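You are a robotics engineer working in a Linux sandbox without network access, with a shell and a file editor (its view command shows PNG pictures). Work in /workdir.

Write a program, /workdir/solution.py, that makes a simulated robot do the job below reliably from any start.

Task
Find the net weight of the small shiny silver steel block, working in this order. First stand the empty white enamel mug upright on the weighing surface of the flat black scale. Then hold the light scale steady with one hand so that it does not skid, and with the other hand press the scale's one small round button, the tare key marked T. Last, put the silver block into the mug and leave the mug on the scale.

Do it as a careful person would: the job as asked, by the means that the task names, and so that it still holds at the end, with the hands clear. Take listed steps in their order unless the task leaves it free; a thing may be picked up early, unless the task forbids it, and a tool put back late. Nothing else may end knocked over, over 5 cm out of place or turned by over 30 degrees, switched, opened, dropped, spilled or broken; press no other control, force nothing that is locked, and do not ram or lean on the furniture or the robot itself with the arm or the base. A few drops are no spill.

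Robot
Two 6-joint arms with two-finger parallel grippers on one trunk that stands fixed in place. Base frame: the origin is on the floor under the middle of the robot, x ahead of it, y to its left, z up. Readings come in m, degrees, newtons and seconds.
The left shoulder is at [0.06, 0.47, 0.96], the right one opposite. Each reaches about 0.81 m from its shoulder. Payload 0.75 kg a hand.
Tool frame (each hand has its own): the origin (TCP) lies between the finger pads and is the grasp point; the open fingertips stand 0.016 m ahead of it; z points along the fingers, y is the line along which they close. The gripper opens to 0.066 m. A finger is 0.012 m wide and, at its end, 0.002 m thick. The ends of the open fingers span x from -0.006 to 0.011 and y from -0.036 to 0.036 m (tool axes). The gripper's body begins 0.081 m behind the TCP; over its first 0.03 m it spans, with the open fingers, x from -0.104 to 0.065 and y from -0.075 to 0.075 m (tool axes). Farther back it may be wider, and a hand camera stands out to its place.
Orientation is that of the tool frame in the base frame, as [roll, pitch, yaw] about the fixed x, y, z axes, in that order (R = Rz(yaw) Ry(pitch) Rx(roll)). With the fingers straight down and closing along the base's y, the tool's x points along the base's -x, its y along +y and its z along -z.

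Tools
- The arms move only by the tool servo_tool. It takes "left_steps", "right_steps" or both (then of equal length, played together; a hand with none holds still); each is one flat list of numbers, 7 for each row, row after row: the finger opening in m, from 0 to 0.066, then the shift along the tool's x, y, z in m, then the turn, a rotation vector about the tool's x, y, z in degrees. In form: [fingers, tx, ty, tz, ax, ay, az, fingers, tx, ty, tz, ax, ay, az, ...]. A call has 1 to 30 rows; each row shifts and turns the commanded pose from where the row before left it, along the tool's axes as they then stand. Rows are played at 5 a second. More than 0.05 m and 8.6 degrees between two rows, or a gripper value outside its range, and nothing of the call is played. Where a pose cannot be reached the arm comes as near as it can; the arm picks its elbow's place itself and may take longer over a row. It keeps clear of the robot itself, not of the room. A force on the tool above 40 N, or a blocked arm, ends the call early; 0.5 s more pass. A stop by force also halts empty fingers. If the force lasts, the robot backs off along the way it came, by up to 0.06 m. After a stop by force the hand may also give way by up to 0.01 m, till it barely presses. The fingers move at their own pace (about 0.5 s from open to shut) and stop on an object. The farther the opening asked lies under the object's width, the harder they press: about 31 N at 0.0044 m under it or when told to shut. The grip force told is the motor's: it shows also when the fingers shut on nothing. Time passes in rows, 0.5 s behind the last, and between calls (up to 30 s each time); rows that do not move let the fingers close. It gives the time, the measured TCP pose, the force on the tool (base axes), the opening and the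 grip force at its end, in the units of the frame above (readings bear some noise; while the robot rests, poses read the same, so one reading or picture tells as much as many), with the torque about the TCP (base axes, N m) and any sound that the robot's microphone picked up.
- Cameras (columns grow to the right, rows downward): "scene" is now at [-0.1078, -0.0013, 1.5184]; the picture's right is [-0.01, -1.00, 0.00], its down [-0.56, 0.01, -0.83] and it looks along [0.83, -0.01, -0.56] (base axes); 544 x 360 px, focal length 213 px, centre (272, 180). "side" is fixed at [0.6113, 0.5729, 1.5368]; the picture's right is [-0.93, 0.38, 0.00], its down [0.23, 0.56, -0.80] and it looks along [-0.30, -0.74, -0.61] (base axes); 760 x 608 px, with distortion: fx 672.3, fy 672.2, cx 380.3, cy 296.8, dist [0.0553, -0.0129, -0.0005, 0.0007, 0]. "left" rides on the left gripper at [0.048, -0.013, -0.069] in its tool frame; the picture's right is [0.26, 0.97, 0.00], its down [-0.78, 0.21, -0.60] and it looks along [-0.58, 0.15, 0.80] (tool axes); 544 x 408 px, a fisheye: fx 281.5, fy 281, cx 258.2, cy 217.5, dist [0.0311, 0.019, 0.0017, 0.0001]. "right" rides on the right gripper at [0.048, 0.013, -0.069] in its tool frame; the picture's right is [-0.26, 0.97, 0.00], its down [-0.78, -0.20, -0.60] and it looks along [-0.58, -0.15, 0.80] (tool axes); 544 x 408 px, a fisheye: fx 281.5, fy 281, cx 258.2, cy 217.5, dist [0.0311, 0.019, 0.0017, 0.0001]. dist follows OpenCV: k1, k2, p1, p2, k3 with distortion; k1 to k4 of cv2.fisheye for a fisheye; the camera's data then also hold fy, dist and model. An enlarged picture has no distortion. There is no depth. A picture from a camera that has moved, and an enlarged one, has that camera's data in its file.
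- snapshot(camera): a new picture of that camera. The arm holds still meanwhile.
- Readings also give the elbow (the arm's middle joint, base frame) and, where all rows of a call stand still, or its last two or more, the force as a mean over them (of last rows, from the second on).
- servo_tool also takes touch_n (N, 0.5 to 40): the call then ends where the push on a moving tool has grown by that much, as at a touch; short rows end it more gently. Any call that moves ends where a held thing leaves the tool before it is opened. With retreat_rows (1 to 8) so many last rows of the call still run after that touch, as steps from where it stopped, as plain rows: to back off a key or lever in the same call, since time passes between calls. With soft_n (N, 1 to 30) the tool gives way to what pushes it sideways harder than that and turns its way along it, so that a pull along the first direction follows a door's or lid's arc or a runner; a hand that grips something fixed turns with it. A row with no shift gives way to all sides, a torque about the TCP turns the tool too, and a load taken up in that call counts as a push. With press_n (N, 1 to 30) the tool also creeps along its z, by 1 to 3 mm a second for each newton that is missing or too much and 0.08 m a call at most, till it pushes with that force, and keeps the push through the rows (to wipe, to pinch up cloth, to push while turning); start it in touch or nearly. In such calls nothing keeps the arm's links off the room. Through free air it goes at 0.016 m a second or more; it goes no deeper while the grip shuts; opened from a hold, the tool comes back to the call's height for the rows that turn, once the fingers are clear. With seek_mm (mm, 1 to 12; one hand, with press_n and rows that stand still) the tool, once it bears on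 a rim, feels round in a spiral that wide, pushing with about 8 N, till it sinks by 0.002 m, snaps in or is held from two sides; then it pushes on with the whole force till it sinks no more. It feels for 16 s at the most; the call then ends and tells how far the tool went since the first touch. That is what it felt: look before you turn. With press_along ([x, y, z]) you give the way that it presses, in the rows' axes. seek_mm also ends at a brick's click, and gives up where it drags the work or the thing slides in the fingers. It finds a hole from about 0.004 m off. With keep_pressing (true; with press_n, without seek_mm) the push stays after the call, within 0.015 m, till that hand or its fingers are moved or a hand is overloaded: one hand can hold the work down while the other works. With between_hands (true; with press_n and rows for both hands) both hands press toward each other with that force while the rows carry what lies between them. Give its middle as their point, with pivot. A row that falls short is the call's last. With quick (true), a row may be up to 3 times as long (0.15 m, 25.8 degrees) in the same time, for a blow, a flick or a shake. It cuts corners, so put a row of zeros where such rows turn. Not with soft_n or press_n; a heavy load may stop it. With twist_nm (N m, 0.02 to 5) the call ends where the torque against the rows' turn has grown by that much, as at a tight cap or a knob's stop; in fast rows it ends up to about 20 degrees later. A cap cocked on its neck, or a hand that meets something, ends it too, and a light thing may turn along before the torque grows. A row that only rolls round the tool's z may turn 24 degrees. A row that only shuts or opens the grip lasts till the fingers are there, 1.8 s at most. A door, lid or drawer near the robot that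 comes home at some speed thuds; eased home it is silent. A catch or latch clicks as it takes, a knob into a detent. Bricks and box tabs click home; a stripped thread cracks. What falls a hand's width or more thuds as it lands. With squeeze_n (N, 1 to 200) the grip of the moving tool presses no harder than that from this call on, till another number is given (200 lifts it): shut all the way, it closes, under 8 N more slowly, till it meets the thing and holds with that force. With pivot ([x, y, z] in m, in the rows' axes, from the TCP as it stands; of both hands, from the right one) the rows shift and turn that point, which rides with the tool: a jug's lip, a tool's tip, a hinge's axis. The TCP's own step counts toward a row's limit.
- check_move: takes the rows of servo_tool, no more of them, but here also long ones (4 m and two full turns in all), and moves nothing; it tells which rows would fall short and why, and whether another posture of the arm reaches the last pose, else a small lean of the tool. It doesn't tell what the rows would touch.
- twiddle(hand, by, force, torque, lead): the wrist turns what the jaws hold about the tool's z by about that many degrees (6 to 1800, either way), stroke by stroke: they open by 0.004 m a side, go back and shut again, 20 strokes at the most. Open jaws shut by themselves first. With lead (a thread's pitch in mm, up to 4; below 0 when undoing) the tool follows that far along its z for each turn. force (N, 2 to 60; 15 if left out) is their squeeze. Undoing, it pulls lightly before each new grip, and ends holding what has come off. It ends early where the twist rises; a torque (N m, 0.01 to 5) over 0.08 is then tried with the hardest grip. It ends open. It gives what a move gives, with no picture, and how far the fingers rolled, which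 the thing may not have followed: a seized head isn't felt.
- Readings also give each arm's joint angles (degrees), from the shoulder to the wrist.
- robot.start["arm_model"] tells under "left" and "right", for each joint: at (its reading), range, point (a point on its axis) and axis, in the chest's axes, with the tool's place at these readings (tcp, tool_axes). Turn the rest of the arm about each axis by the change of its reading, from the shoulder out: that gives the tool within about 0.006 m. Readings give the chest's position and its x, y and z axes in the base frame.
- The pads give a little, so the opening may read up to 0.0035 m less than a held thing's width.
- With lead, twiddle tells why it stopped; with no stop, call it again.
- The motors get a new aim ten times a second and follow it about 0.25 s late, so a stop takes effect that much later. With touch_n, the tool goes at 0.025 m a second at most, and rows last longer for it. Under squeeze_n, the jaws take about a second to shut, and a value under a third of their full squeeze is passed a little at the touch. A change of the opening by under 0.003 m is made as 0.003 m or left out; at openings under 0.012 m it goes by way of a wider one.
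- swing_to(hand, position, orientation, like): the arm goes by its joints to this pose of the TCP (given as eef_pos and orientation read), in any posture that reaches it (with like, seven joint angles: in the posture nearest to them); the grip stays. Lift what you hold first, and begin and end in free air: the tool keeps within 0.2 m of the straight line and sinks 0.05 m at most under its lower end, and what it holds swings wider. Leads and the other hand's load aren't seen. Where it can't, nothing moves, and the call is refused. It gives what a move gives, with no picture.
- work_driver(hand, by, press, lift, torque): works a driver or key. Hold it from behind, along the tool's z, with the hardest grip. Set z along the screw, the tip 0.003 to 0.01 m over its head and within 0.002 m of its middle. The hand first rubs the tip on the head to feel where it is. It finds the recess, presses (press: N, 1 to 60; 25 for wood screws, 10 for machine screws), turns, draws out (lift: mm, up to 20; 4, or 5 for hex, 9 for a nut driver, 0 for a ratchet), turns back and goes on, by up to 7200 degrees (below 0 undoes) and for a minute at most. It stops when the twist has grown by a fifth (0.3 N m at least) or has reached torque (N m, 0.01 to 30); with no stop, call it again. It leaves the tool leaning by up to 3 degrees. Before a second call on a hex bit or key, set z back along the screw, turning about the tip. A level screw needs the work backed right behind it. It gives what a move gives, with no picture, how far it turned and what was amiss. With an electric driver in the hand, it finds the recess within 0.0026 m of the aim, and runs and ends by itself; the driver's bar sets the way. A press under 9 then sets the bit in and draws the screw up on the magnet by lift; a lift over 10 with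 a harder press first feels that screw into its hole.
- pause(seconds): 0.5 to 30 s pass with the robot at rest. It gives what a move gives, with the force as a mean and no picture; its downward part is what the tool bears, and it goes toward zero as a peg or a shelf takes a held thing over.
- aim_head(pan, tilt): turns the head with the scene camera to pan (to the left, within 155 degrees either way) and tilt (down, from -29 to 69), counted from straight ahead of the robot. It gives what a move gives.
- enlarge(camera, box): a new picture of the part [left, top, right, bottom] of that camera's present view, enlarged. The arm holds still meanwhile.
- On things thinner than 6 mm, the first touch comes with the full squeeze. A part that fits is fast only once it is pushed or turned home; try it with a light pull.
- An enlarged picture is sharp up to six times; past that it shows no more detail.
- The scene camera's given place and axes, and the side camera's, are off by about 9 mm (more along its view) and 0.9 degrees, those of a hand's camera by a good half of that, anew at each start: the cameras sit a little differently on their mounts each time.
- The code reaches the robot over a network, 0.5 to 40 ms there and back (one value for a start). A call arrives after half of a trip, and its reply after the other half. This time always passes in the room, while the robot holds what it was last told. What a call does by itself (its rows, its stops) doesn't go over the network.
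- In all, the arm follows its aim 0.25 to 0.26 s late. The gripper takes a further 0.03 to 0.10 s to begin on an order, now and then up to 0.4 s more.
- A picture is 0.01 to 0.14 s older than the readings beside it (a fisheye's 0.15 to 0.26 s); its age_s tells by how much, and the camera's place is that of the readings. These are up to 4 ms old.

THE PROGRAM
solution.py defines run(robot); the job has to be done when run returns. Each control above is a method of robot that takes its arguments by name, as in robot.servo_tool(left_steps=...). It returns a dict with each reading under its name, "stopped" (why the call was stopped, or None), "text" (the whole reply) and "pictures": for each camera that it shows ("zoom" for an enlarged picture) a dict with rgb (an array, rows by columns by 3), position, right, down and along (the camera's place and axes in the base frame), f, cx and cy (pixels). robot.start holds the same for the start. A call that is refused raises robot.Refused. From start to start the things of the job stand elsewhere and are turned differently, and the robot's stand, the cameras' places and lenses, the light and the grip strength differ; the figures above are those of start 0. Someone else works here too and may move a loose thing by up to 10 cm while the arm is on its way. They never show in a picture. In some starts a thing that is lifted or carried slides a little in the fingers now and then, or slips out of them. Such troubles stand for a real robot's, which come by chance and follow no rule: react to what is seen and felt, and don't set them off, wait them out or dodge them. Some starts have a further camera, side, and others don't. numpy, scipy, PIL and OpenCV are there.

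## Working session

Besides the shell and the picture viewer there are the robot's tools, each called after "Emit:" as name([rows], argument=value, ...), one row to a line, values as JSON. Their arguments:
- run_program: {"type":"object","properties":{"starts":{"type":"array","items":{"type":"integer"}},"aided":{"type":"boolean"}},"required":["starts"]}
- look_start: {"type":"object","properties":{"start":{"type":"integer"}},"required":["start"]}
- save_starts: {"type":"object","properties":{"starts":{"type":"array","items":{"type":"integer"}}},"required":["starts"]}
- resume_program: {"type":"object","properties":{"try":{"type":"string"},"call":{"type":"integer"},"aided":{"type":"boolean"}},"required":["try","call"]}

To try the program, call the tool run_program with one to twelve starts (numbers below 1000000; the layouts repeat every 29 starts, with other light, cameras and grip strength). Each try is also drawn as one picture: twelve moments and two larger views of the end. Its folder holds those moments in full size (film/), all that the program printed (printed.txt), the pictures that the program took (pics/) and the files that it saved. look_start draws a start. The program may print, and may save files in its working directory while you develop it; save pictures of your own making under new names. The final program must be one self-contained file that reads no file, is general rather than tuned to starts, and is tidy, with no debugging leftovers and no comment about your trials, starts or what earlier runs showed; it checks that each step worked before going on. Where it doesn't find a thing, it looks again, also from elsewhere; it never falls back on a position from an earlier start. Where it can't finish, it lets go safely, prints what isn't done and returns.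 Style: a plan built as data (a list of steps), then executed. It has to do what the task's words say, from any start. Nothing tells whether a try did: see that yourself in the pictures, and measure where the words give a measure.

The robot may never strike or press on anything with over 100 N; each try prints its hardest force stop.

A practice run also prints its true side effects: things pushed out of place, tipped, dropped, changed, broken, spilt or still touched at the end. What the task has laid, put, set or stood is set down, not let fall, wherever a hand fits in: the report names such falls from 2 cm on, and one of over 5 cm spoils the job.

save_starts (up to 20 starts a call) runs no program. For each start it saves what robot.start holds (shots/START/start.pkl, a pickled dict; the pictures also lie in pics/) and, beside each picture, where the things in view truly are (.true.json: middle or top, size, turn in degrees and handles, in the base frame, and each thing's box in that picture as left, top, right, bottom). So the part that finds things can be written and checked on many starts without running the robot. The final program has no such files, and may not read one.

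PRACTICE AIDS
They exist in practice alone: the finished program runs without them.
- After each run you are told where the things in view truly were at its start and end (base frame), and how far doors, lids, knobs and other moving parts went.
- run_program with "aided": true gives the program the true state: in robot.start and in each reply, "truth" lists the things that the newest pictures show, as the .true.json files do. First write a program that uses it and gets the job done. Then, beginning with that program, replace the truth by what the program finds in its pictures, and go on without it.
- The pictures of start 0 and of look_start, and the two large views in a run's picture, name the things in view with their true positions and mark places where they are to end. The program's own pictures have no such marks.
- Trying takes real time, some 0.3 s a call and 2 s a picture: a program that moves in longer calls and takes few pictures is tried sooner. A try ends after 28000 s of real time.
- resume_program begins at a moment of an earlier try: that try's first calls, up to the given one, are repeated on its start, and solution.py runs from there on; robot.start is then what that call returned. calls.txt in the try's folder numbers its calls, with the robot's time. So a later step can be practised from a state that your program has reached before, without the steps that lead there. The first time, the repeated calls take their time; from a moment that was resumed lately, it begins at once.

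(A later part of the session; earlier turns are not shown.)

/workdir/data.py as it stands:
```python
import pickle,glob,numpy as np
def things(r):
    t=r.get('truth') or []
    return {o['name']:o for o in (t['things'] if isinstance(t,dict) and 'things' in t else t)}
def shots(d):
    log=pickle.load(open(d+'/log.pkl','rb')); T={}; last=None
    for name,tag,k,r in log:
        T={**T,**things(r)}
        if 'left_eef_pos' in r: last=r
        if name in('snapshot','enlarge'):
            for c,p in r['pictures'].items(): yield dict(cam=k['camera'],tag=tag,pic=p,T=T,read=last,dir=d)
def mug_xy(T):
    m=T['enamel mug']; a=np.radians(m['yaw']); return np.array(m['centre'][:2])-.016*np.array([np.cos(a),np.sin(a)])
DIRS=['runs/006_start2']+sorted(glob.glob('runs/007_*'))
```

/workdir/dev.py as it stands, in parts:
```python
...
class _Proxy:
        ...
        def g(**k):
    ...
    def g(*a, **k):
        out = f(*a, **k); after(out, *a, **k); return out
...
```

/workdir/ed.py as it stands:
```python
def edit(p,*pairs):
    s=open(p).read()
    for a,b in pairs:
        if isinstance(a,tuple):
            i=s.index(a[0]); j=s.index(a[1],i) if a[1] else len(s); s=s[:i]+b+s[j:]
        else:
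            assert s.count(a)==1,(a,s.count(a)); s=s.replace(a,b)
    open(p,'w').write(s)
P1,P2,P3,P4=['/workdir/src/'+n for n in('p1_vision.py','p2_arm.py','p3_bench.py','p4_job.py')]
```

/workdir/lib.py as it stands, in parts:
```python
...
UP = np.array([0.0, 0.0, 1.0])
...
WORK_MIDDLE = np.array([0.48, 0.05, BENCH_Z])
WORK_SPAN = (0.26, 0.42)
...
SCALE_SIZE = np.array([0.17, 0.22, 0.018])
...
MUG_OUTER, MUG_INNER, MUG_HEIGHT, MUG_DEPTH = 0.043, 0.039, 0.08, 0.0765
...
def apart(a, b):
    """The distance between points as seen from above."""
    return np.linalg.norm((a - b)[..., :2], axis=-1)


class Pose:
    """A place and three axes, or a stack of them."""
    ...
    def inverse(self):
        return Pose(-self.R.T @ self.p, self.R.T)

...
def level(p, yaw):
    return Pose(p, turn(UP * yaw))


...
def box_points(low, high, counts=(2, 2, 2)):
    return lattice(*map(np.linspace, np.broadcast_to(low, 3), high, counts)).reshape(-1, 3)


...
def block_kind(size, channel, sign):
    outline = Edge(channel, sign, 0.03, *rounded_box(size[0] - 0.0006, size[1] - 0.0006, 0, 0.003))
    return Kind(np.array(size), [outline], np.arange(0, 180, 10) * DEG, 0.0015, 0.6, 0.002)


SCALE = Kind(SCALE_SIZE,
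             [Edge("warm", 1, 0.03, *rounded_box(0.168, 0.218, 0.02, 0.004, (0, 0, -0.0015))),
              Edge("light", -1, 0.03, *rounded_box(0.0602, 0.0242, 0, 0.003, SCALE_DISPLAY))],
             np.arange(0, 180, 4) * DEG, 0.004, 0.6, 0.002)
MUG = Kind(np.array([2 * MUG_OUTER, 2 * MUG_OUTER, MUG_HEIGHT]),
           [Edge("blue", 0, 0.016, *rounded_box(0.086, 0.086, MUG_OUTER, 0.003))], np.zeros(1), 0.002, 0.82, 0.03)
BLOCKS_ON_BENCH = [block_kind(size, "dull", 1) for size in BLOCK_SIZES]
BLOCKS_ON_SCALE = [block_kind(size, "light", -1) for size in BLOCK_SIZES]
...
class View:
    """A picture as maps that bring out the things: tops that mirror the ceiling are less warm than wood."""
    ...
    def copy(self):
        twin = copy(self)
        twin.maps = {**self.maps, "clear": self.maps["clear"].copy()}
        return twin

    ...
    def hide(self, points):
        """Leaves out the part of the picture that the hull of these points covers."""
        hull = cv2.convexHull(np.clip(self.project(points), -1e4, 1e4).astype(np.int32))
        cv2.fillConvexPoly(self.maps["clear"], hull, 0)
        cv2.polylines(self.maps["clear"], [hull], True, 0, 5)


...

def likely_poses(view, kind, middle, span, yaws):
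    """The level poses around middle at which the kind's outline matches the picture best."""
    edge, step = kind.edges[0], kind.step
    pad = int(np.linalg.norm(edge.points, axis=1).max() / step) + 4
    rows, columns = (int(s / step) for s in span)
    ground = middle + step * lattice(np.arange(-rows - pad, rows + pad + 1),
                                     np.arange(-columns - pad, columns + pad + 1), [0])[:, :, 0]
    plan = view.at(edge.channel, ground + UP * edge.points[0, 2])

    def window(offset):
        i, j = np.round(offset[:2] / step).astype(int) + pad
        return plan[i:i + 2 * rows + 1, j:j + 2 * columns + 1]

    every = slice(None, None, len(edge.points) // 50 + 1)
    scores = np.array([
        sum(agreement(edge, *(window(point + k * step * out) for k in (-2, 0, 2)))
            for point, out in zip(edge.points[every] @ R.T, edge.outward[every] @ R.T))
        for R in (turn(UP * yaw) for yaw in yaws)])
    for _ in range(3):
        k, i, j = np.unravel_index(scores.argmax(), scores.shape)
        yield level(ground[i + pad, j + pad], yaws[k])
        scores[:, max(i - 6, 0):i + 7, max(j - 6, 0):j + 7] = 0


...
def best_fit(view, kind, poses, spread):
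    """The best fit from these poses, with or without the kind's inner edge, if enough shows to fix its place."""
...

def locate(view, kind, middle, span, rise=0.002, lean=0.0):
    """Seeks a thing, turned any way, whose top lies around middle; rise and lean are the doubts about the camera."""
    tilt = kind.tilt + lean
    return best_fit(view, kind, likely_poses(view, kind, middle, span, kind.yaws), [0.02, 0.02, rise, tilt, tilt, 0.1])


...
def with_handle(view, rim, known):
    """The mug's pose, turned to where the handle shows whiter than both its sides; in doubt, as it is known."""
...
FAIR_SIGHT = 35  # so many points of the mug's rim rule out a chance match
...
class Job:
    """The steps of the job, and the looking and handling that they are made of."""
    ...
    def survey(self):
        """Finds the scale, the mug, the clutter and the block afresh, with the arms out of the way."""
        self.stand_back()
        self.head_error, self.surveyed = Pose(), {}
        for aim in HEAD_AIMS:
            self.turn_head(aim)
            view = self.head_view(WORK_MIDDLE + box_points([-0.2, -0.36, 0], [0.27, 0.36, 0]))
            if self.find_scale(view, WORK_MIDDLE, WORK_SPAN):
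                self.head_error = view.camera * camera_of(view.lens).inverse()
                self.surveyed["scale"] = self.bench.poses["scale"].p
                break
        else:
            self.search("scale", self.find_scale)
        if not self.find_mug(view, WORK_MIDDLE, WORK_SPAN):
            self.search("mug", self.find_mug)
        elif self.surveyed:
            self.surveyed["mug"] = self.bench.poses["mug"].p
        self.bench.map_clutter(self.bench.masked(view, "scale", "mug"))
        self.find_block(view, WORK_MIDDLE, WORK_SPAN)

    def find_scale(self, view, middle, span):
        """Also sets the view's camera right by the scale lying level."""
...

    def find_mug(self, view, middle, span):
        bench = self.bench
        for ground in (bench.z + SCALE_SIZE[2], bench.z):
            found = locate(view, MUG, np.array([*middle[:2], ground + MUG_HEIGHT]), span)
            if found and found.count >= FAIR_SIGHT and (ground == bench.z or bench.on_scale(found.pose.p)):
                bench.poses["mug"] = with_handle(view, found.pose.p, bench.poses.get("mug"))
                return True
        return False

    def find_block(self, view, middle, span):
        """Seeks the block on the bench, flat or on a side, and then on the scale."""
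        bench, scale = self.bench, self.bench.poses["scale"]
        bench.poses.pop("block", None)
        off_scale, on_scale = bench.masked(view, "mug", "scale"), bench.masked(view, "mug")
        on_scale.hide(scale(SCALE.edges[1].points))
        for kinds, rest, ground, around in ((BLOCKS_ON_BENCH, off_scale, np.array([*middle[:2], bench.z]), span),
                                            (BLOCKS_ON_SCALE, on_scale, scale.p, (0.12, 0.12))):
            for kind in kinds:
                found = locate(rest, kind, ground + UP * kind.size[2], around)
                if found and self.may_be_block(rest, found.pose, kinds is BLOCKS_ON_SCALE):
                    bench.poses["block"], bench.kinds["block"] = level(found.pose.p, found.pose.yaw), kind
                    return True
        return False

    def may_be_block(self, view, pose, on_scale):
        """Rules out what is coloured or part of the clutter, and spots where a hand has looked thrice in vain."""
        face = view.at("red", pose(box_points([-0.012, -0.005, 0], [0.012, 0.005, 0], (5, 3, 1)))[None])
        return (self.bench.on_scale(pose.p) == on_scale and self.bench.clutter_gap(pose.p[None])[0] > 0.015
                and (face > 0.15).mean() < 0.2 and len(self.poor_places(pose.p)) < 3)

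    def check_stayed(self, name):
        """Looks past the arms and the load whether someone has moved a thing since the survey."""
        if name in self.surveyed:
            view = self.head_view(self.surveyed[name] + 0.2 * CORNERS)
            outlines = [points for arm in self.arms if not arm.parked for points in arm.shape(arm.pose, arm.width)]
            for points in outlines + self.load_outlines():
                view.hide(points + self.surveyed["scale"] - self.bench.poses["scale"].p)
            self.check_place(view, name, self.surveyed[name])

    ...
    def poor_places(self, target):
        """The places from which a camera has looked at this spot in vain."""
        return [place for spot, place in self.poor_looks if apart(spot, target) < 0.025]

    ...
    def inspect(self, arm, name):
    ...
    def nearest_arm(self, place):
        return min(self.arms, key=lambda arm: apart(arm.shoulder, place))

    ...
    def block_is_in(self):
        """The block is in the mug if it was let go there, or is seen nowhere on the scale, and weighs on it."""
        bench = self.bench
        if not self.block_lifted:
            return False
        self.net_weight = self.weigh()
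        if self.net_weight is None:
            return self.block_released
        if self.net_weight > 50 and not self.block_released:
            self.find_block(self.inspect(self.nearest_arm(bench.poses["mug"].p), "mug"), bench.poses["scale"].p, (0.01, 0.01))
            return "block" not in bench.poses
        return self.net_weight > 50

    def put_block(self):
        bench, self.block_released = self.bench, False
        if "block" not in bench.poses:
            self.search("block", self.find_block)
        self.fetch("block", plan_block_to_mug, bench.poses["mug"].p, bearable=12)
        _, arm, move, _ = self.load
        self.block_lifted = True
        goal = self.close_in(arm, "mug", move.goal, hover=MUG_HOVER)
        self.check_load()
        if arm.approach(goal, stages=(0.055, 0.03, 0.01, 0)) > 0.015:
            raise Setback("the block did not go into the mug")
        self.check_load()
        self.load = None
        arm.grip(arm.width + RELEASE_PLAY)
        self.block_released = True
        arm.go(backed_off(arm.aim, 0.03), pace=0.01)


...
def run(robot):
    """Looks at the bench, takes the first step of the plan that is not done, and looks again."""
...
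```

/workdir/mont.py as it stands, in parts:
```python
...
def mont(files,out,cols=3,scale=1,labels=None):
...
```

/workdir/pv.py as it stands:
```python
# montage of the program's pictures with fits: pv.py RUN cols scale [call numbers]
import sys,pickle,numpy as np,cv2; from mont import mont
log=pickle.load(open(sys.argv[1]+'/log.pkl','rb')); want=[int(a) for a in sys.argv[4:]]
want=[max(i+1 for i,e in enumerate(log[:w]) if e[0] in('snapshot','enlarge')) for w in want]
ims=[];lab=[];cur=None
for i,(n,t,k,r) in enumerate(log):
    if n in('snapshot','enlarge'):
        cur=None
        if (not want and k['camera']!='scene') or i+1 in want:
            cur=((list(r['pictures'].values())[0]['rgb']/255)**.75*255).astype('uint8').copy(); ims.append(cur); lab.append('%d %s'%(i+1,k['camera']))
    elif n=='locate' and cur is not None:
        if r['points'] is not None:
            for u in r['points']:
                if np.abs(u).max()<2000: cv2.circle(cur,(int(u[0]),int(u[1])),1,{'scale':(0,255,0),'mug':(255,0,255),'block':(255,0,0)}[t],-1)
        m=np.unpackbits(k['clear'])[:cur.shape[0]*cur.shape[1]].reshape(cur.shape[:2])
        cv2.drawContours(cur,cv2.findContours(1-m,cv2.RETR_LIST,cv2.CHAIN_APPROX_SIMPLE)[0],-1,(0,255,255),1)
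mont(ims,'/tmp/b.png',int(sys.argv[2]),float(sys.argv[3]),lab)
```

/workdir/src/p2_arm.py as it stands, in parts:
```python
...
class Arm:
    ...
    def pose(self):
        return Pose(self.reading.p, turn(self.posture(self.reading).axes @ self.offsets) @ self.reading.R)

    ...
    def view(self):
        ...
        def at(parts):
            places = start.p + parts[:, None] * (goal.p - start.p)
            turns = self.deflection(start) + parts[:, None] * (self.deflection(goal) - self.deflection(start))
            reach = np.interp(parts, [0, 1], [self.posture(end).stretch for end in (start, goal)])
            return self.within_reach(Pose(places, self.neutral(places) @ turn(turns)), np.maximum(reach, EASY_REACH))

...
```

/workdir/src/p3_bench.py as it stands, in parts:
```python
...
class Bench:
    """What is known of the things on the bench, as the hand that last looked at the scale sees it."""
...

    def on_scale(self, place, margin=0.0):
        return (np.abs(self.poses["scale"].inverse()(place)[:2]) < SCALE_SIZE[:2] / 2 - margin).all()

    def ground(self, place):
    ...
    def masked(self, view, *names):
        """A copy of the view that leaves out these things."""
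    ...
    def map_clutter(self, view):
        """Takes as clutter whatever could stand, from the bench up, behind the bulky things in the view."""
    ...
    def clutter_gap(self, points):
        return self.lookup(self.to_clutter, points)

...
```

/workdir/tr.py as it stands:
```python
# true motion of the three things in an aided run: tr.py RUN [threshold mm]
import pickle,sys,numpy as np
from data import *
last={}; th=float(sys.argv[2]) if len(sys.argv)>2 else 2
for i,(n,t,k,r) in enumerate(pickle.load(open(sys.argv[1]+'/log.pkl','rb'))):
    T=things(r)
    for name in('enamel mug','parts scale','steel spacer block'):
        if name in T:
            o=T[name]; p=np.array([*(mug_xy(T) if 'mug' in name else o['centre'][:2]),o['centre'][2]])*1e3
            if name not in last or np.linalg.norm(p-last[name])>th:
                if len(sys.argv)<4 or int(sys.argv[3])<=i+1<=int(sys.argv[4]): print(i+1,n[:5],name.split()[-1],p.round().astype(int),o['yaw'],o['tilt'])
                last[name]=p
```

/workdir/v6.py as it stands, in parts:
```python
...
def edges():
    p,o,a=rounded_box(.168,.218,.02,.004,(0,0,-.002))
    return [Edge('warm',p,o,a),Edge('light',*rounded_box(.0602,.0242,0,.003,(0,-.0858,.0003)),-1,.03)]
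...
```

```bash
cd /workdir && ./sm 027 | cut -c1-900; ./nv runs/027_start179 | tail -52; ./nv runs/027_start178 | head -24
```

```text
== runs/027_start155 156 calls
160 153.0 READ weigh 0;217 210.2 READ weigh 140;
== runs/027_start178 142 calls
 44 41.3 !! servo_tool stopped in row 1 (left hand): the force on the tool passed its limit at 40 N ; 44 41.3 SETBACK the left arm was stopped: stopped in row 1 (left hand): the force on the tool passe;134 128.0 READ weigh 0;195 195.5 READ weigh 140;
== runs/027_start179 331 calls
185 180.4 READ weigh 0;220 226.6 !! servo_tool stopped in row 12 (left hand): the held thing left the tool; the commanded p;220 226.6 SETBACK the left arm was stopped: stopped in row 12 (left hand): the held thing left the t;237 239.7 READ weigh 0;248 253.2 MEASURE l block FAILED;248 253.2 SETBACK the block is not where it was;265 268.2 READ weigh 0;276 281.2 MEASURE l block FAILED;276 281.2 SETBACK the block is not where it was;293 296.0 READ weigh 0;304 307.6 MEASURE l block FAILED;304 307.6 SETBACK the block is not where it was;326 326.0 READ weigh 0;337 343.2 MEASURE l block FAILED;337 343.2 SETBACK the block is not where it was;354 356.5 READ weigh 0;365 374.5 MEASURE l block FAILED;365 374.5 SETBACK the block is not where it was;394 402.6 READ weigh None;464 473.1 READ weigh 140;
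== runs/027_start180 151 calls
138 140.1 READ weigh 0;197 206.3 READ weigh 140;
== runs/027_start181 204 calls
197 202.4 READ weigh 0;262 265.6 READ weigh 140;
== runs/027_start182 239 calls
 64 68.8 MEASURE l mug FAILED; 64 68.8 SETBACK the mug is not where it was;250 262.6 READ weigh 0;317 335.9 READ weigh 140;
== runs/027_start183 192 calls
176 173.7 READ weigh 0;237 246.9 MEASURE l scale FAILED;247 257.4 READ weigh 140;
== runs/027_start39 159 calls
 26 19.2 MEASURE l scale FAILED; 26 19.2 SETBACK the scale is not where it was;152 140.4 !! servo_tool stopped in row 3 (right hand): the force on the tool passed its limit at 40 ;166 161.2 READ weigh 0;221 217.9 READ weigh 140;
219 223.3 grip l (0,) w 0.0294 26.1 
220 226.6 !! servo_tool stopped in row 12 (left hand): the held thing left the tool; the commanded pose is now the measured one : thud stopp
220 226.6 SETBACK the left arm was stopped: stopped in row 12 (left hand): the held thing left the tool; the commanded pose is now the measu
231 232.4 SURVEY scale [17.4 -9.6 0. ] -0.7 mug [19. -6.7 -0.3] -6.0 block [167.7 -87.9 18.5] -49.0 end 8.5
237 239.7 MEASURE l scale ok scale [-2.3 -2. -2.9] 0.2 mug [-0.8 0.9 -3.2] -6.0 block [147.9 -80.3 15.6] -49.0
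237 239.7 READ weigh 0 scale [546. 253. 918.]
242 248.9 MEASURE l scale ok scale [-2.4 -1.4 -3.2] -0.3 mug [-0.9 1.5 -3.6] -6.0 block [147.8 -79.7 15.3] -49.0
248 253.2 MEASURE l block FAILED scale [-0.2 -1.9 -1.1] -0.5 mug [ 1.3 0.9 -1.4] -6.0 block [150. -80.2 17.4] -49.0
248 253.2 SETBACK the block is not where it was
259 260.8 SURVEY scale [17. -9.7 0. ] -0.6 mug [18.5 -6.9 -0.3] -6.0 block [ 46.7 -82.3 18.2] -42.9 end 11.4
265 268.2 MEASURE l scale ok scale [-0.4 -9.8 6.5] -1.0 mug [ 1. -7.1 6.2] -6.0 block [ 29.3 -82.5 24.7] -42.9
265 268.2 READ weigh 0 scale [546. 253. 918.]
270 276.9 MEASURE l scale ok scale [-2.4 -1.5 -3.1] -0.3 mug [-0.9 1.3 -3.4] -6.0 block [ 27.3 -74.1 15.1] -42.9
276 281.2 MEASURE l block FAILED scale [-0.2 -2.6 -4.1] -0.3 mug [ 1.2 0.1 -4.4] -6.0 block [ 29.5 -75.3 14.1] -42.9
276 281.2 SETBACK the block is not where it was
287 287.6 SURVEY scale [17.5 -9.6 0. ] -0.6 mug [19.1 -6.6 -0.4] -6.0 block [167.9 -87.9 18.5] -49.4 end 13.9
293 296.0 MEASURE l scale ok scale [ 0.2 -1.9 -0.5] -0.5 mug [ 1.9 1.1 -0.8] -6.0 block [150.6 -80.2 18. ] -49.4
293 296.0 READ weigh 0 scale [546. 253. 918.]
298 301.1 MEASURE l scale ok scale [-2.4 -1.5 -3.5] -0.5 mug [-0.7 1.5 -3.9] -6.0 block [148.1 -79.8 15. ] -49.4
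304 307.6 MEASURE l block FAILED scale [ 0.1 -4.1 2. ] -0.2 mug [ 1.7 -1.1 1.7] -6.0 block [150.5 -82.5 20.5] -49.4
304 307.6 SETBACK the block is not where it was
315 313.7 SURVEY scale [17.3 -9.6 0. ] -0.6 mug [18.8 -6.7 -0.3] -6.0 block [ 47.2 -82.1 18.2] -43.8 end 16.5
321 320.7 MEASURE l scale ok scale [-2. -6.8 1.7] -0.6 mug [-0.5 -3.9 1.3] -6.0 block [ 27.9 -79.3 19.9] -43.8
326 326.0 MEASURE l scale ok scale [ 0.3 -3.2 1.9] -0.3 mug [ 1.9 -0.3 1.5] -6.0 block [ 30.2 -75.7 20.1] -43.8
326 326.0 READ weigh 0 scale [546. 253. 918.]
331 334.6 MEASURE l scale ok scale [-2.2 -1.6 -3.4] -0.4 mug [-0.7 1.3 -3.8] -6.0 block [ 27.6 -74.1 14.7] -43.8
337 343.2 MEASURE l block FAILED scale [-2.2 -1.6 -3.4] -0.4 mug [-0.7 1.3 -3.8] -6.0 block [ 27.6 -74.1 14.7] -43.8
337 343.2 SETBACK the block is not where it was
348 349.5 SURVEY scale [16.8 -9.8 0. ] -0.6 mug [18.4 -7. -0.4] -6.0 block [166.8 -88.1 18.5] -49.9 end 19.5
354 356.5 MEASURE l scale ok scale [-1.1 -2.1 -2.1] 0.0 mug [ 0.4 0.7 -2.5] -6.0 block [148.8 -80.4 16.4] -49.9
354 356.5 READ weigh 0 scale [546. 253. 918.]
359 365.6 MEASURE l scale ok scale [-2. -1.5 -3.3] -0.3 mug [-0.4 1.3 -3.7] -6.0 block [148. -79.8 15.2] -49.9
365 374.5 MEASURE l block FAILED scale [-1.1 -1.8 -2.6] -0.2 mug [ 0.4 1. -3.1] -6.0 block [148.8 -80.1 15.8] -49.9
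365 374.5 SETBACK the block is not where it was
378 381.0 SURVEY scale [17. -9.7 0. ] -0.6 mug [18.5 -6.9 -0.4] -6.0 end 22.5
384 388.4 MEASURE l scale ok scale [-6.2 -2.5 -5.3] -0.2 mug [-4.6 0.3 -5.7] -6.0
389 394.7 MEASURE l scale ok scale [ -2.6 -11.1 5.5] -0.9 mug [-1. -8.3 5.1] -6.0
394 402.6 MEASURE l scale ok scale [-3.5 2.4 -4.9] -0.8 mug [-1.9 5.2 -5.2] -6.0
394 402.6 READ weigh None scale [546. 253. 918.]
405 416.4 MEASURE l scale ok scale [-2.2 -1.7 -3.3] -0.4 mug [-0.6 1.2 -3.6] -6.0 block [ 1. -4.4 -2.3] -0.4
411 421.6 MEASURE l block ok scale [-2.2 -1.7 -3.3] -0.4 mug [-0.6 1.2 -3.6] -6.0 block [-1.3 0.1 -1.7] -0.8
411 421.6 plan Move 6.4 goal t8 grip t50
417 428.2 MEASURE l block ok scale [ 0.1 -8.9 3.2] -0.5 mug [ 1.7 -6.1 2.8] -6.0 block [ 0.3 -8. 4. ] -1.1
419 428.2 READ place mug head None
421 429.8 grip l ((0.057999999999999996),) w 0.0578 0.0 
426 435.1 grip l (0,) w 0.0294 26.0 
432 440.9 MEASURE l mug ok scale [-1.1 -2.1 -1.2] -0.2 mug [-0.5 -0.1 -0.5] -6.0 block [-112.9 -44.2 -139.4] 62.9
441 450.8 grip l (0.0354,) w 0.0352 0.0 
453 457.8 SURVEY scale [17. -9.7 0. ] -0.6 mug [18.7 -7.5 -0.3] -5.0 block [ -59.3 -133. -3.8] 19.4 end 26.7
459 464.7 MEASURE l scale ok scale [-3. -9.3 1. ] -0.5 mug [-1.4 -7.1 0.7] -5.0 block [ -79.3 -132.6 -2.8] 19.4
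464 473.1 MEASURE l scale ok scale [ 0.6 -2.4 -1. ] -0.6 mug [ 2.3 -0.2 -1.3] -5.0 block [ -75.6 -125.7 -4.8] 19.4
464 473.1 READ weigh 140 scale [546. 253. 918.]
 9 4.0 SURVEY scale [0. 1.8 0. ] -0.8 mug [-0.6 -0.9 -0.2] -3.0 block [-0.3 2.9 0.8] -0.8 end 0.9
 14 11.0 MEASURE l scale ok scale [ 1.7 3.6 -8.2] -0.7 mug [ 1.1 0.9 -8.4] -3.0 block [ 1.4 4.8 -7.3] -0.8
 20 18.6 MEASURE l mug ok scale [ 1.7 3.6 -8.2] -0.7 mug [ 2. -0.4 -7. ] -3.0 block [ 1.4 4.8 -7.3] -0.8
 20 18.6 plan Move 6.2 goal t37 grip t37
 26 23.1 MEASURE l mug ok scale [ 1.7 3.6 -8.2] -0.7 mug [ 2.8 0.7 -3.7] 0.0 block [ 1.4 4.8 -7.3] -0.8
 27 24.7 grip l (0.044,) w 0.0439 0.1 
 32 30.2 grip l (0,) w 0.0062 21.6 
 38 36.2 READ place scale head 1.00 118 off 4
 44 41.3 !! servo_tool stopped in row 1 (left hand): the force on the tool passed its limit at 40 N (the readings are from after the stop); 
 44 41.3 SETBACK the left arm was stopped: stopped in row 1 (left hand): the force on the tool passed its limit at 40 N (the readings are fr
 52 47.1 SURVEY scale [-0. 1.7 0. ] -0.8 mug [ 1.3 0.8 -0.5] 2.0 block [-0.7 2.8 0.8] -0.4 end 2.9
 57 54.2 MEASURE r scale ok scale [-3.3 1.5 5.5] 2.2 mug [-2. 0.5 5. ] 2.0 block [-4. 2.5 6.3] -0.4
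 66 67.2 MEASURE l scale ok scale [ 3.3 4.5 -7.2] 0.7 mug [ 4.6 3.5 -7.7] 2.0 block [ 2.6 5.5 -6.4] -0.4
 66 67.2 plan Tare 5.4 right True
 75 80.7 MEASURE r scale ok scale [-4.5 3.2 0.2] 1.0 mug [-3.2 2.3 -0.2] 2.0 block [-5.2 4.3 1.1] -0.4
 77 80.7 READ place mug head 1.00 88 off 0
 82 83.2 MEASURE r scale ok scale [-4.5 2.9 0.4] 1.0 mug [-3.2 1.9 -0. ] 2.0 block [-5.2 3.9 1.2] -0.4
 84 83.2 READ place mug head 1.00 88 off 0
 95 93.8 MEASURE l scale ok scale [7.1 6.1 1. ] 0.9 mug [8.4 5.2 0.5] 2.0 block [6.4 7.2 1.8] -0.4
 96 93.8 READ place mug hand 1.00 58 off 4
 99 93.8 READ place mug head 1.00 72 off 0
104 96.8 MEASURE l scale ok scale [5.6 4.9 1. ] 0.7 mug [6.8 4. 0.5] 2.0 block [4.9 6. 1.8] -0.4
106 96.8 READ place mug head 1.00 47 off 1
108 98.7 grip l (0,) w 0.0 17.1 
```

```bash
cd /workdir && ./nv runs/027_start179 220 260 | grep -v nudge | cut -c1-110; python3 pv.py runs/027_start179 3 1 231 248 259 276 378 405; ./nv runs/027_start178 38 48; python3 tr.py runs/027_start179 | tail -8
```

```text
220 226.6 !! servo_tool stopped in row 12 (left hand): the held thing left the tool; the commanded pose is now
220 226.6 SETBACK the left arm was stopped: stopped in row 12 (left hand): the held thing left the tool; the c
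226 232.4 locate scale 0.73 173/180 sd 1.9
227 232.4 locate mug 1.00 88/88 sd 2.8
228 232.4 locate block 0.78 31/44 sd 3.1
229 232.4 locate block 0.87 26/34 sd 3.2
230 232.4 locate block None
231 232.4 locate block 0.83 29/44 sd 2.9
231 232.4 SURVEY scale [17.4 -9.6 0. ] -0.7 mug [19. -6.7 -0.3] -6.0 block [167.7 -87.9 18.5] -49.0 end 8.5
234 238.7 travel l[t30 r45 s0.510] [ 527.9 231.3 1036. ] sag [-0.6 2.6 -1.3] rot [ 0.3 0.6 -0.1]
237 239.7 locate scale 1.00 103/180 sd 0.9
237 239.7 lean l seen [-1.1 -0.1 -0.9] sd [0.5 0.6 0.6] offs [-0.2 0.3 -1.9 0.6 -1.4]
237 239.7 MEASURE l scale ok scale [-2.3 -2. -2.9] 0.2 mug [-0.8 0.9 -3.2] -6.0 block [147.9 -80.3 15.6] -49.0
237 239.7 READ weigh 0 scale [546. 253. 918.]
239 247.9 travel l[t20 r-114 s0.549] [ 526. 288.7 1058.6] sag [ 3.8 -0.7 -20.3] rot [0.2 0.4 0.2]
242 248.9 locate scale 1.00 115/180 sd 0.4
242 248.9 lean l seen [-0.2 0.5 0.4] sd [0.4 0.5 0.2] offs [-0.2 0.5 -1.9 0.6 -1.4]
242 248.9 MEASURE l scale ok scale [-2.4 -1.4 -3.2] -0.3 mug [-0.9 1.5 -3.6] -6.0 block [147.8 -79.7 15.3] -49
244 252.2 travel l[t19 r-146 s0.574] [ 554.5 177.9 1023.5] sag [-0.8 1.6 -5. ] rot [-0.1 -0.6 0.1]
247 253.2 locate scale 1.00 136/180 sd 0.3
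247 253.2 lean l seen [ 0.6 -0.4 0.2] sd [0.5 0.5 0.2] offs [-0.1 0.5 -1.9 0.6 -1.4]
248 253.2 locate block None
248 253.2 MEASURE l block FAILED scale [-0.2 -1.9 -1.1] -0.5 mug [ 1.3 0.9 -1.4] -6.0 block [150. -80.2 17.4] 
248 253.2 SETBACK the block is not where it was
254 260.8 locate scale 0.73 173/180 sd 1.9
255 260.8 locate mug 1.00 88/88 sd 2.8
256 260.8 locate block 0.76 31/44 sd 3.1
257 260.8 locate block 0.85 29/34 sd 3.2
258 260.8 locate block 0.85 22/26 sd 3.2
259 260.8 locate block 0.77 27/44 sd 2.3
259 260.8 SURVEY scale [17. -9.7 0. ] -0.6 mug [18.5 -6.9 -0.3] -6.0 block [ 46.7 -82.3 18.2] -42.9 end 11.4
 38 36.2 locate scale 1.00 118/180 sd 0.6
 38 36.2 READ place scale head 1.00 118 off 4
 39 36.2 locate scale 1.00 118/180 sd 0.6
 40 37.5 nudge l miss [-0.5 0. 1. ] sag [ 1.8 -3. -23.2] rot [-0.2 0.1 0. ] F [13.9, -17.0, 0.5] w 0.0061
 41 38.6 nudge l miss [-0.7 -0.5 5.6] sag [-1.6 -2.7 2.9] rot [-0.7 -0.5 0.2] F [0.8, -3.5, 10.4] w 0.0061
 42 39.6 nudge l miss [ 0.9 -1.9 4.8] sag [-2. -1.3 2.9] rot [-0.9 -0.6 0.3] F [-11.7, 12.9, 2.9] w 0.0062
 43 40.5 nudge l miss [ 1.7 -3.5 10.3] sag [-0.2 -4.3 15.6] rot [-0.9 -1. -0.1] F [3.3, -7.8, 20.9] w 0.0064
 44 41.3 !! servo_tool stopped in row 1 (left hand): the force on the tool passed its limit at 40 N (the readings are from after the stop); the comman
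 44 41.3 SETBACK the left arm was stopped: stopped in row 1 (left hand): the force on the tool passed its limit at 40 N (the readings are from after t
 45 43.1 nudge l miss [-1.9 -2.2 4.6] sag [ -0.9 -1.9 -13.9] rot [ 0.1 -0.3 -0.1] F [-0.9, 1.5, -9.0] w 0.0307
433 servo block [ 544  283 1007] 162.0 137
434 servo block [544 283 993] 162.0 138
435 servo block [544 283 971] 162.0 138
436 servo block [544 281 959] 161.0 137
437 servo block [548 281 958] 162.0 138
438 servo block [546 282 955] 162.0 137
439 servo block [545 282 958] 162.0 137
441 servo block [540 282 929] 163.0 180
```

View /tmp/b.png

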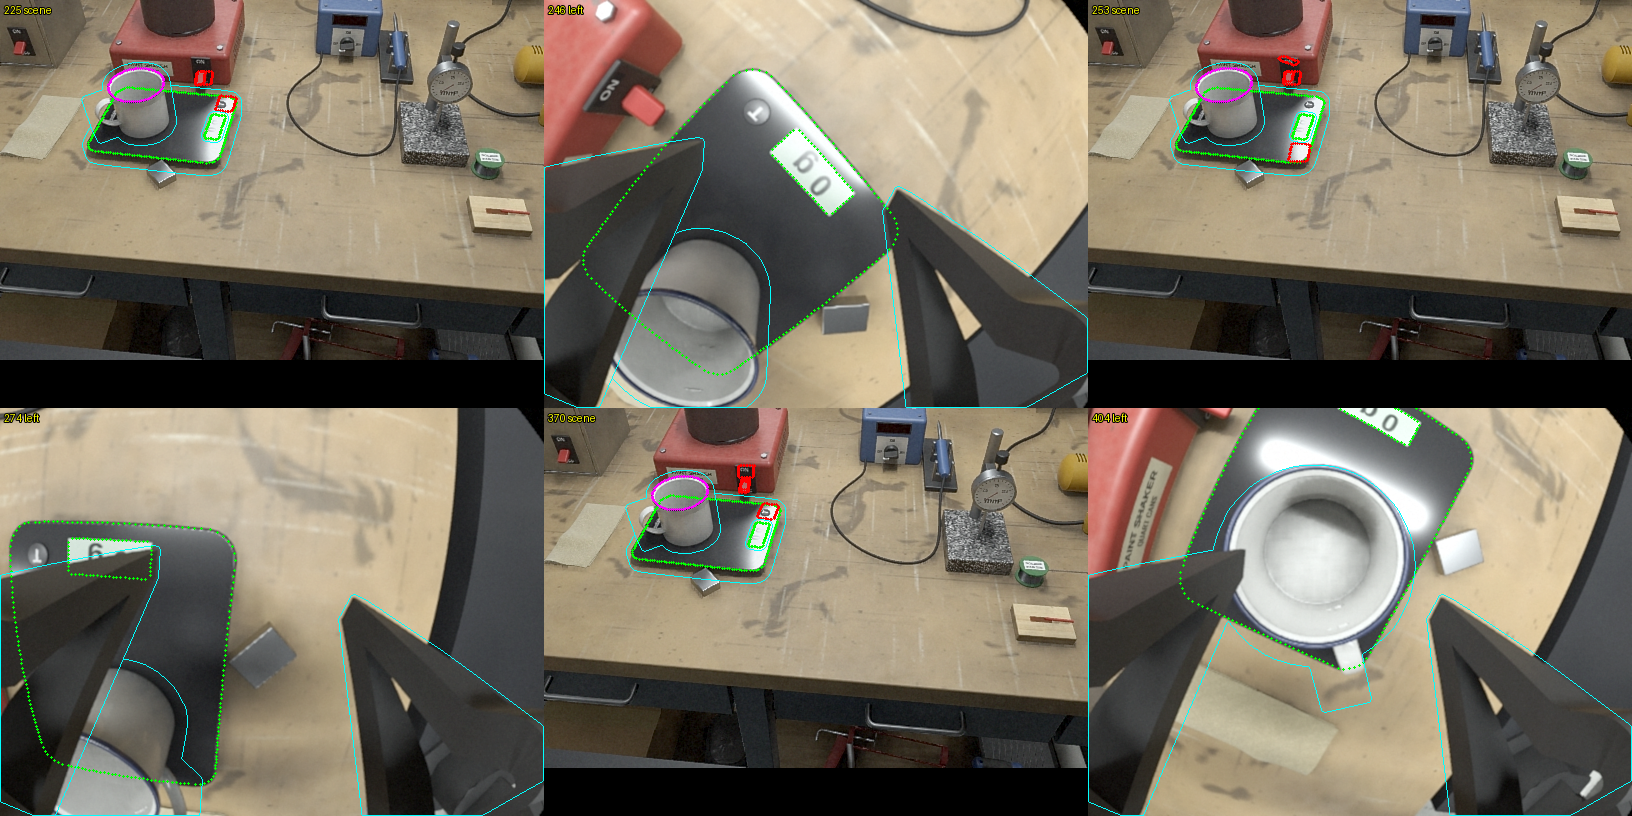

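```bash
cd /workdir && cat data.py | head -30; cat > bc.py <<'E'
# every picture in which find_block ran, with truth and the bench as the survey had it
import pickle,numpy as np,glob; from lib import *; from data import *
from multiprocessing import Pool
def f(run):
    log=pickle.load(open(run+'/log.pkl','rb')); T={}; seen=set(); cases=[]; new=False
    for i,(n,t,k,r) in enumerate(log):
        if n!='locate': T.update(things(r))
        if n in('enlarge','snapshot'): pic=list(r['pictures'].values())[0]; cam=k['camera']; new=True
        if n=='locate' and t=='block' and new and T and len(k['poses'])==3 and cam=='scene':
            new=False; key=tuple((np.r_[T['steel spacer block']['centre'],T['enamel mug']['centre']]*100).round())
            if key not in seen: cases.append(dict(run=run[5:],i=i+1,pic=pic,camera=k['camera'],T=dict(T)))
            seen.add(key)
    return cases
if __name__=='__main__':
    with Pool(2) as p: C=sum(p.map(f,sorted(glob.glob('runs/02[1-9]_*'))),[])
    pickle.dump(C,open('/tmp/blockcases.pkl','wb')); print(len(C))
E
python3 bc.py; cat > bs.py <<'E'
import pickle,numpy as np,lib,sys; from lib import *
from multiprocessing import Pool
C=pickle.load(open('/tmp/blockcases.pkl','rb'))
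fits=[]
_bf=lib.best_fit
def bf(view,kind,poses,spread,*a,**k):
    f=_bf(view,kind,poses,spread,*a,**k); fits.append(f); return f
lib.best_fit=bf
def f(c):
    j=Job.__new__(Job); j.bench=Bench(); j.poor_looks=[]; v=View(c['pic'],Pose(*c['camera']))
    if not j.find_scale(v,WORK_MIDDLE,WORK_SPAN) or not j.find_mug(v,WORK_MIDDLE,WORK_SPAN): return c['run'],c['i'],'nomug',None
    j.bench.map_clutter(j.bench.masked(v,'scale','mug')); ok=j.find_block(v,WORK_MIDDLE,WORK_SPAN)
    T=c['T']; b=np.array(T['steel spacer block']['centre']); off=j.bench.poses['scale'].p-np.array(T['parts scale']['centre'])
    inmug=apart(b+off,j.bench.poses['mug'].p)<.04
    if not ok: return c['run'],c['i'],'none-in' if inmug else 'MISSED',None
    P=j.bench.poses['block']; g=[x for x in fits if x and np.allclose(x.pose.p,P.p)][-1]
    return c['run'],c['i'],'true' if apart(P.p,b+off)<.015 and not inmug else 'phantom-in' if inmug else 'PHANTOM',(round(g.share,2),int(g.count),len(j.bench.kinds['block'].edges[0].points),bool(j.bench.on_scale(P.p)))
if __name__=='__main__':
    with Pool(2) as p: R=p.map(f,C,4)
    from collections import Counter; print(Counter(r[2] for r in R))
    print('true',sorted((r[3],r[0][-7:],r[1]) for r in R if r[2]=='true')[:14])
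    for k in('PHANTOM','MISSED','nomug'): print(k,[(r[0],r[1],r[3]) for r in R if r[2]==k])
    print('in',sorted((r[3] for r in R if r[2]=='phantom-in'),reverse=True))
E
time python3 bs.py
```

```text
import pickle,glob,numpy as np
def things(r):
    t=r.get('truth') or []
    return {o['name']:o for o in (t['things'] if isinstance(t,dict) and 'things' in t else t)}
def shots(d):
    log=pickle.load(open(d+'/log.pkl','rb')); T={}; last=None
    for name,tag,k,r in log:
        T={**T,**things(r)}
        if 'left_eef_pos' in r: last=r
        if name in('snapshot','enlarge'):
            for c,p in r['pictures'].items(): yield dict(cam=k['camera'],tag=tag,pic=p,T=T,read=last,dir=d)
def mug_xy(T):
    m=T['enamel mug']; a=np.radians(m['yaw']); return np.array(m['centre'][:2])-.016*np.array([np.cos(a),np.sin(a)])
DIRS=['runs/006_start2']+sorted(glob.glob('runs/007_*'))
228
Counter({'true': 166, 'none-in': 32, 'phantom-in': 27, 'nomug': 1, 'MISSED': 1, 'PHANTOM': 1})
true [((np.float64(0.86), 38, 44, False), 'tart139', 35), ((np.float64(0.91), 40, 44, False), 'tart136', 9), ((np.float64(0.91), 40, 44, False), 'tart151', 68), ((np.float64(0.95), 42, 44, False), 'start77', 9), ((np.float64(0.95), 42, 44, False), 'start77', 104), ((np.float64(0.95), 42, 44, False), 'tart139', 9), ((np.float64(0.98), 43, 44, False), 'tart170', 9), ((np.float64(1.0), 27, 44, False), 'start74', 183), ((np.float64(1.0), 27, 44, False), 'tart160', 35), ((np.float64(1.0), 31, 44, False), 'start62', 9), ((np.float64(1.0), 31, 44, False), 'start62', 48), ((np.float64(1.0), 31, 44, False), 'tart178', 9), ((np.float64(1.0), 31, 44, False), 'tart178', 52), ((np.float64(1.0), 35, 44, False), 'tart142', 188)]
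PHANTOM [('027_start179', 228, (np.float64(0.83), 29, 44, True))]
MISSED [('026_start176', 70, None)]
nomug [('023_start71', 118, None)]
in [(np.float64(1.0), 34, 44, True), (np.float64(1.0), 22, 44, True), (np.float64(0.96), 22, 44, True), (np.float64(0.94), 31, 44, True), (np.float64(0.91), 40, 44, False), (np.float64(0.91), 30, 44, True), (np.float64(0.91), 30, 44, False), (np.float64(0.91), 20, 44, True), (np.float64(0.88), 30, 44, True), (np.float64(0.88), 23, 26, True), (np.float64(0.86), 25, 44, True), (np.float64(0.83), 29, 44, True), (np.float64(0.75), 33, 44, True), (np.float64(0.75), 33, 44, True), (np.float64(0.73), 22, 44, False), (np.float64(0.7), 31, 44, True), (np.float64(0.7), 31, 44, True), (np.float64(0.7), 31, 44, False), (np.float64(0.68), 30, 44, True), (np.float64(0.68), 30, 44, False), (np.float64(0.66), 29, 44, True), (np.float64(0.66), 29, 44, False), (np.float64(0.64), 28, 44, True), (np.float64(0.64), 28, 44, True), (np.float64(0.62), 26, 44, True), (np.float64(0.62), 21, 44, True), (np.float64(0.61), 27, 44, True)]
real	1m57.626s
user	3m48.155s
sys	0m1.930s
```

```bash
cd /workdir && python3 - <<'E'
from ed import *
edit(P1,
('''def likely_poses(view, kind, middle, span, yaws):
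    """The level poses around middle at which the kind's outline matches the picture best."""''','''def likely_poses(view, kind, middle, span, yaws, allowed=None):
    """The level poses at allowed places around middle at which the kind's outline matches the picture best."""'''),
('''    for _ in range(3):
        k, i, j = np.unravel_index(scores.argmax(), scores.shape)
        yield level(ground[i + pad, j + pad], yaws[k])
''','''    places = ground[pad:-pad, pad:-pad]
    if allowed:
        scores *= allowed(places)
    for _ in range(3):
        k, i, j = np.unravel_index(scores.argmax(), scores.shape)
        if scores[k, i, j] > 0:
            yield level(places[i, j], yaws[k])
'''),
('''def locate(view, kind, middle, span, rise=0.002, lean=0.0):''','''def locate(view, kind, middle, span, rise=0.002, lean=0.0, allowed=None):'''),
('''    tilt = kind.tilt + lean
    return best_fit(view, kind, likely_poses(view, kind, middle, span, kind.yaws), [0.02, 0.02, rise, tilt, tilt, 0.1])
''','''    poses, tilt = likely_poses(view, kind, middle, span, kind.yaws, allowed), kind.tilt + lean
    return best_fit(view, kind, poses, [0.02, 0.02, rise, tilt, tilt, 0.1])
'''),
('0.0015, 0.6, 0.002)','0.0015, 0.75, 0.002)'))
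edit(P3,
('''    def on_scale(self, place, margin=0.0):
        return (np.abs(self.poses["scale"].inverse()(place)[:2]) < SCALE_SIZE[:2] / 2 - margin).all()
''','''    def on_scale(self, places):
        return (np.abs(self.poses["scale"].inverse()(places)[..., :2]) < SCALE_SIZE[:2] / 2).all(axis=-1)
'''))
edit(P4,
(('    def find_mug','    def check_stayed'),'''    def find_mug(self, view, middle, span):
        """Seeks the mug on the scale, and then on the bench."""
        bench = self.bench
        for ground, allowed in ((bench.z + SCALE_SIZE[2], bench.on_scale), (bench.z, None)):
            found = locate(view, MUG, np.array([*middle[:2], ground + MUG_HEIGHT]), span, allowed=allowed)
            if found and found.count >= FAIR_SIGHT:
                bench.poses["mug"] = with_handle(view, found.pose.p, bench.poses.get("mug"))
                return True
        return False

    def find_block(self, view, middle, span):
        return self.find_block_on_bench(view, middle, span) or self.find_block_on_scale(view)

    def find_block_on_bench(self, view, middle, span):
        bench = self.bench
        return self.match_block(bench.masked(view, "mug", "scale"), BLOCKS_ON_BENCH, [*middle[:2], bench.z], span,
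                                lambda places: ~bench.on_scale(places) & (bench.clutter_gap(places) > 0.015))

    def find_block_on_scale(self, view):
        scale, rest = self.bench.poses["scale"], self.bench.masked(view, "mug")
        rest.hide(scale(SCALE.edges[1].points))
        return self.match_block(rest, BLOCKS_ON_SCALE, scale.p, (0.13, 0.13), self.bench.on_scale)

    def match_block(self, view, kinds, ground, span, allowed):
        """Seeks the block flat or on a side; rules out what is coloured, and spots looked at thrice in vain."""
        self.bench.poses.pop("block", None)
        face = box_points([-0.012, -0.005, 0], [0.012, 0.005, 0], (5, 3, 1))
        for kind in kinds:
            found = locate(view, kind, ground + UP * kind.size[2], span, allowed=allowed)
            coloured = found and (view.at("red", found.pose(face)[None]) > 0.15).mean() >= 0.2
            if found and not coloured and len(self.poor_places(found.pose.p)) < 3:
                self.bench.poses["block"], self.bench.kinds["block"] = level(found.pose.p, found.pose.yaw), kind
                return True
        return False

'''),
('''        self.find_block(view, WORK_MIDDLE, WORK_SPAN)
''','''        self.find_block_on_bench(view, WORK_MIDDLE, WORK_SPAN)
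'''),
('''            self.find_block(self.inspect(self.nearest_arm(bench.poses["mug"].p), "mug"), bench.poses["scale"].p, (0.01, 0.01))
            return "block" not in bench.poses
''','''            return not self.find_block_on_scale(self.inspect(self.nearest_arm(bench.poses["mug"].p), "mug"))
'''),
('''        if "block" not in bench.poses:
            self.search''','''        if "block" not in bench.poses or self.poor_places(bench.poses["block"].p):
            self.search'''))
E
./mk dev; sed -i 's/j.find_block(v/j.find_block_on_bench(v/' bs.py; time python3 bs.py
```

```text
1551 lib.py
Counter({'true': 167, 'none-in': 39, 'phantom-in': 20, 'nomug': 1, 'PHANTOM': 1})
true [((np.float64(0.86), 38, 44, False), 'tart139', 35), ((np.float64(0.91), 40, 44, False), 'tart136', 9), ((np.float64(0.91), 40, 44, False), 'tart151', 68), ((np.float64(0.95), 42, 44, False), 'start77', 9), ((np.float64(0.95), 42, 44, False), 'start77', 104), ((np.float64(0.95), 42, 44, False), 'tart139', 9), ((np.float64(0.98), 43, 44, False), 'tart170', 9), ((np.float64(1.0), 27, 44, False), 'start74', 183), ((np.float64(1.0), 27, 44, False), 'tart160', 35), ((np.float64(1.0), 27, 44, False), 'tart176', 70), ((np.float64(1.0), 31, 44, False), 'start62', 9), ((np.float64(1.0), 31, 44, False), 'start62', 48), ((np.float64(1.0), 31, 44, False), 'tart178', 9), ((np.float64(1.0), 31, 44, False), 'tart178', 52)]
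PHANTOM [('027_start179', 228, (np.float64(0.8), 35, 44, False))]
MISSED []
nomug [('023_start71', 118, None)]
in [(np.float64(0.95), 21, 44, False), (np.float64(0.91), 40, 44, False), (np.float64(0.91), 30, 44, False), (np.float64(0.82), 28, 34, False), (np.float64(0.82), 28, 34, False), (np.float64(0.81), 26, 44, False), (np.float64(0.8), 35, 44, False), (np.float64(0.8), 35, 44, False), (np.float64(0.8), 35, 44, False), (np.float64(0.8), 35, 44, False), (np.float64(0.8), 35, 44, False), (np.float64(0.8), 35, 44, False), (np.float64(0.8), 35, 44, False), (np.float64(0.79), 27, 34, False), (np.float64(0.79), 27, 34, False), (np.float64(0.77), 34, 44, False), (np.float64(0.77), 34, 44, False), (np.float64(0.77), 34, 44, False), (np.float64(0.77), 34, 44, False), (np.float64(0.77), 20, 26, False)]
real	1m45.584s
user	3m25.266s
sys	0m2.124s
```

```bash
cd /workdir && cat >> bs.py <<'E'
    import cv2; from mont import mont
    ims=[];lab=[]
    for c,r in zip(C,R):
        if r[2] in('PHANTOM','phantom-in','MISSED') :
            im=((c['pic']['rgb']/255)**.75*255).astype('uint8').copy()
            if r[3]:
                u=r[4]; m=u.mean(0).astype(int); big=cv2.resize(cv2.copyMakeBorder(im,40,40,40,40,0)[m[1]:m[1]+80,m[0]:m[0]+80],(240,240),interpolation=cv2.INTER_CUBIC)
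                for q in (u-m+40)*3: cv2.circle(big,(int(q[0]),int(q[1])),1,(255,0,0),-1)
                ims.append(big); lab.append('%s %.2f'%(r[0][-7:],r[3][0]))
    if ims: mont(ims[:24],'/tmp/b.png',6,1,lab[:24])
E
sed -i 's/bool(j.bench.on_scale(P.p)))$/bool(j.bench.on_scale(P.p))),v.project(P(j.bench.kinds["block"].edges[0].points))/; s/(round(g.share,2)/(round(float(g.share),2)/' bs.py; python3 bs.py | head -1
```

```text
Counter({'true': 167, 'none-in': 39, 'phantom-in': 20, 'nomug': 1, 'PHANTOM': 1})
```

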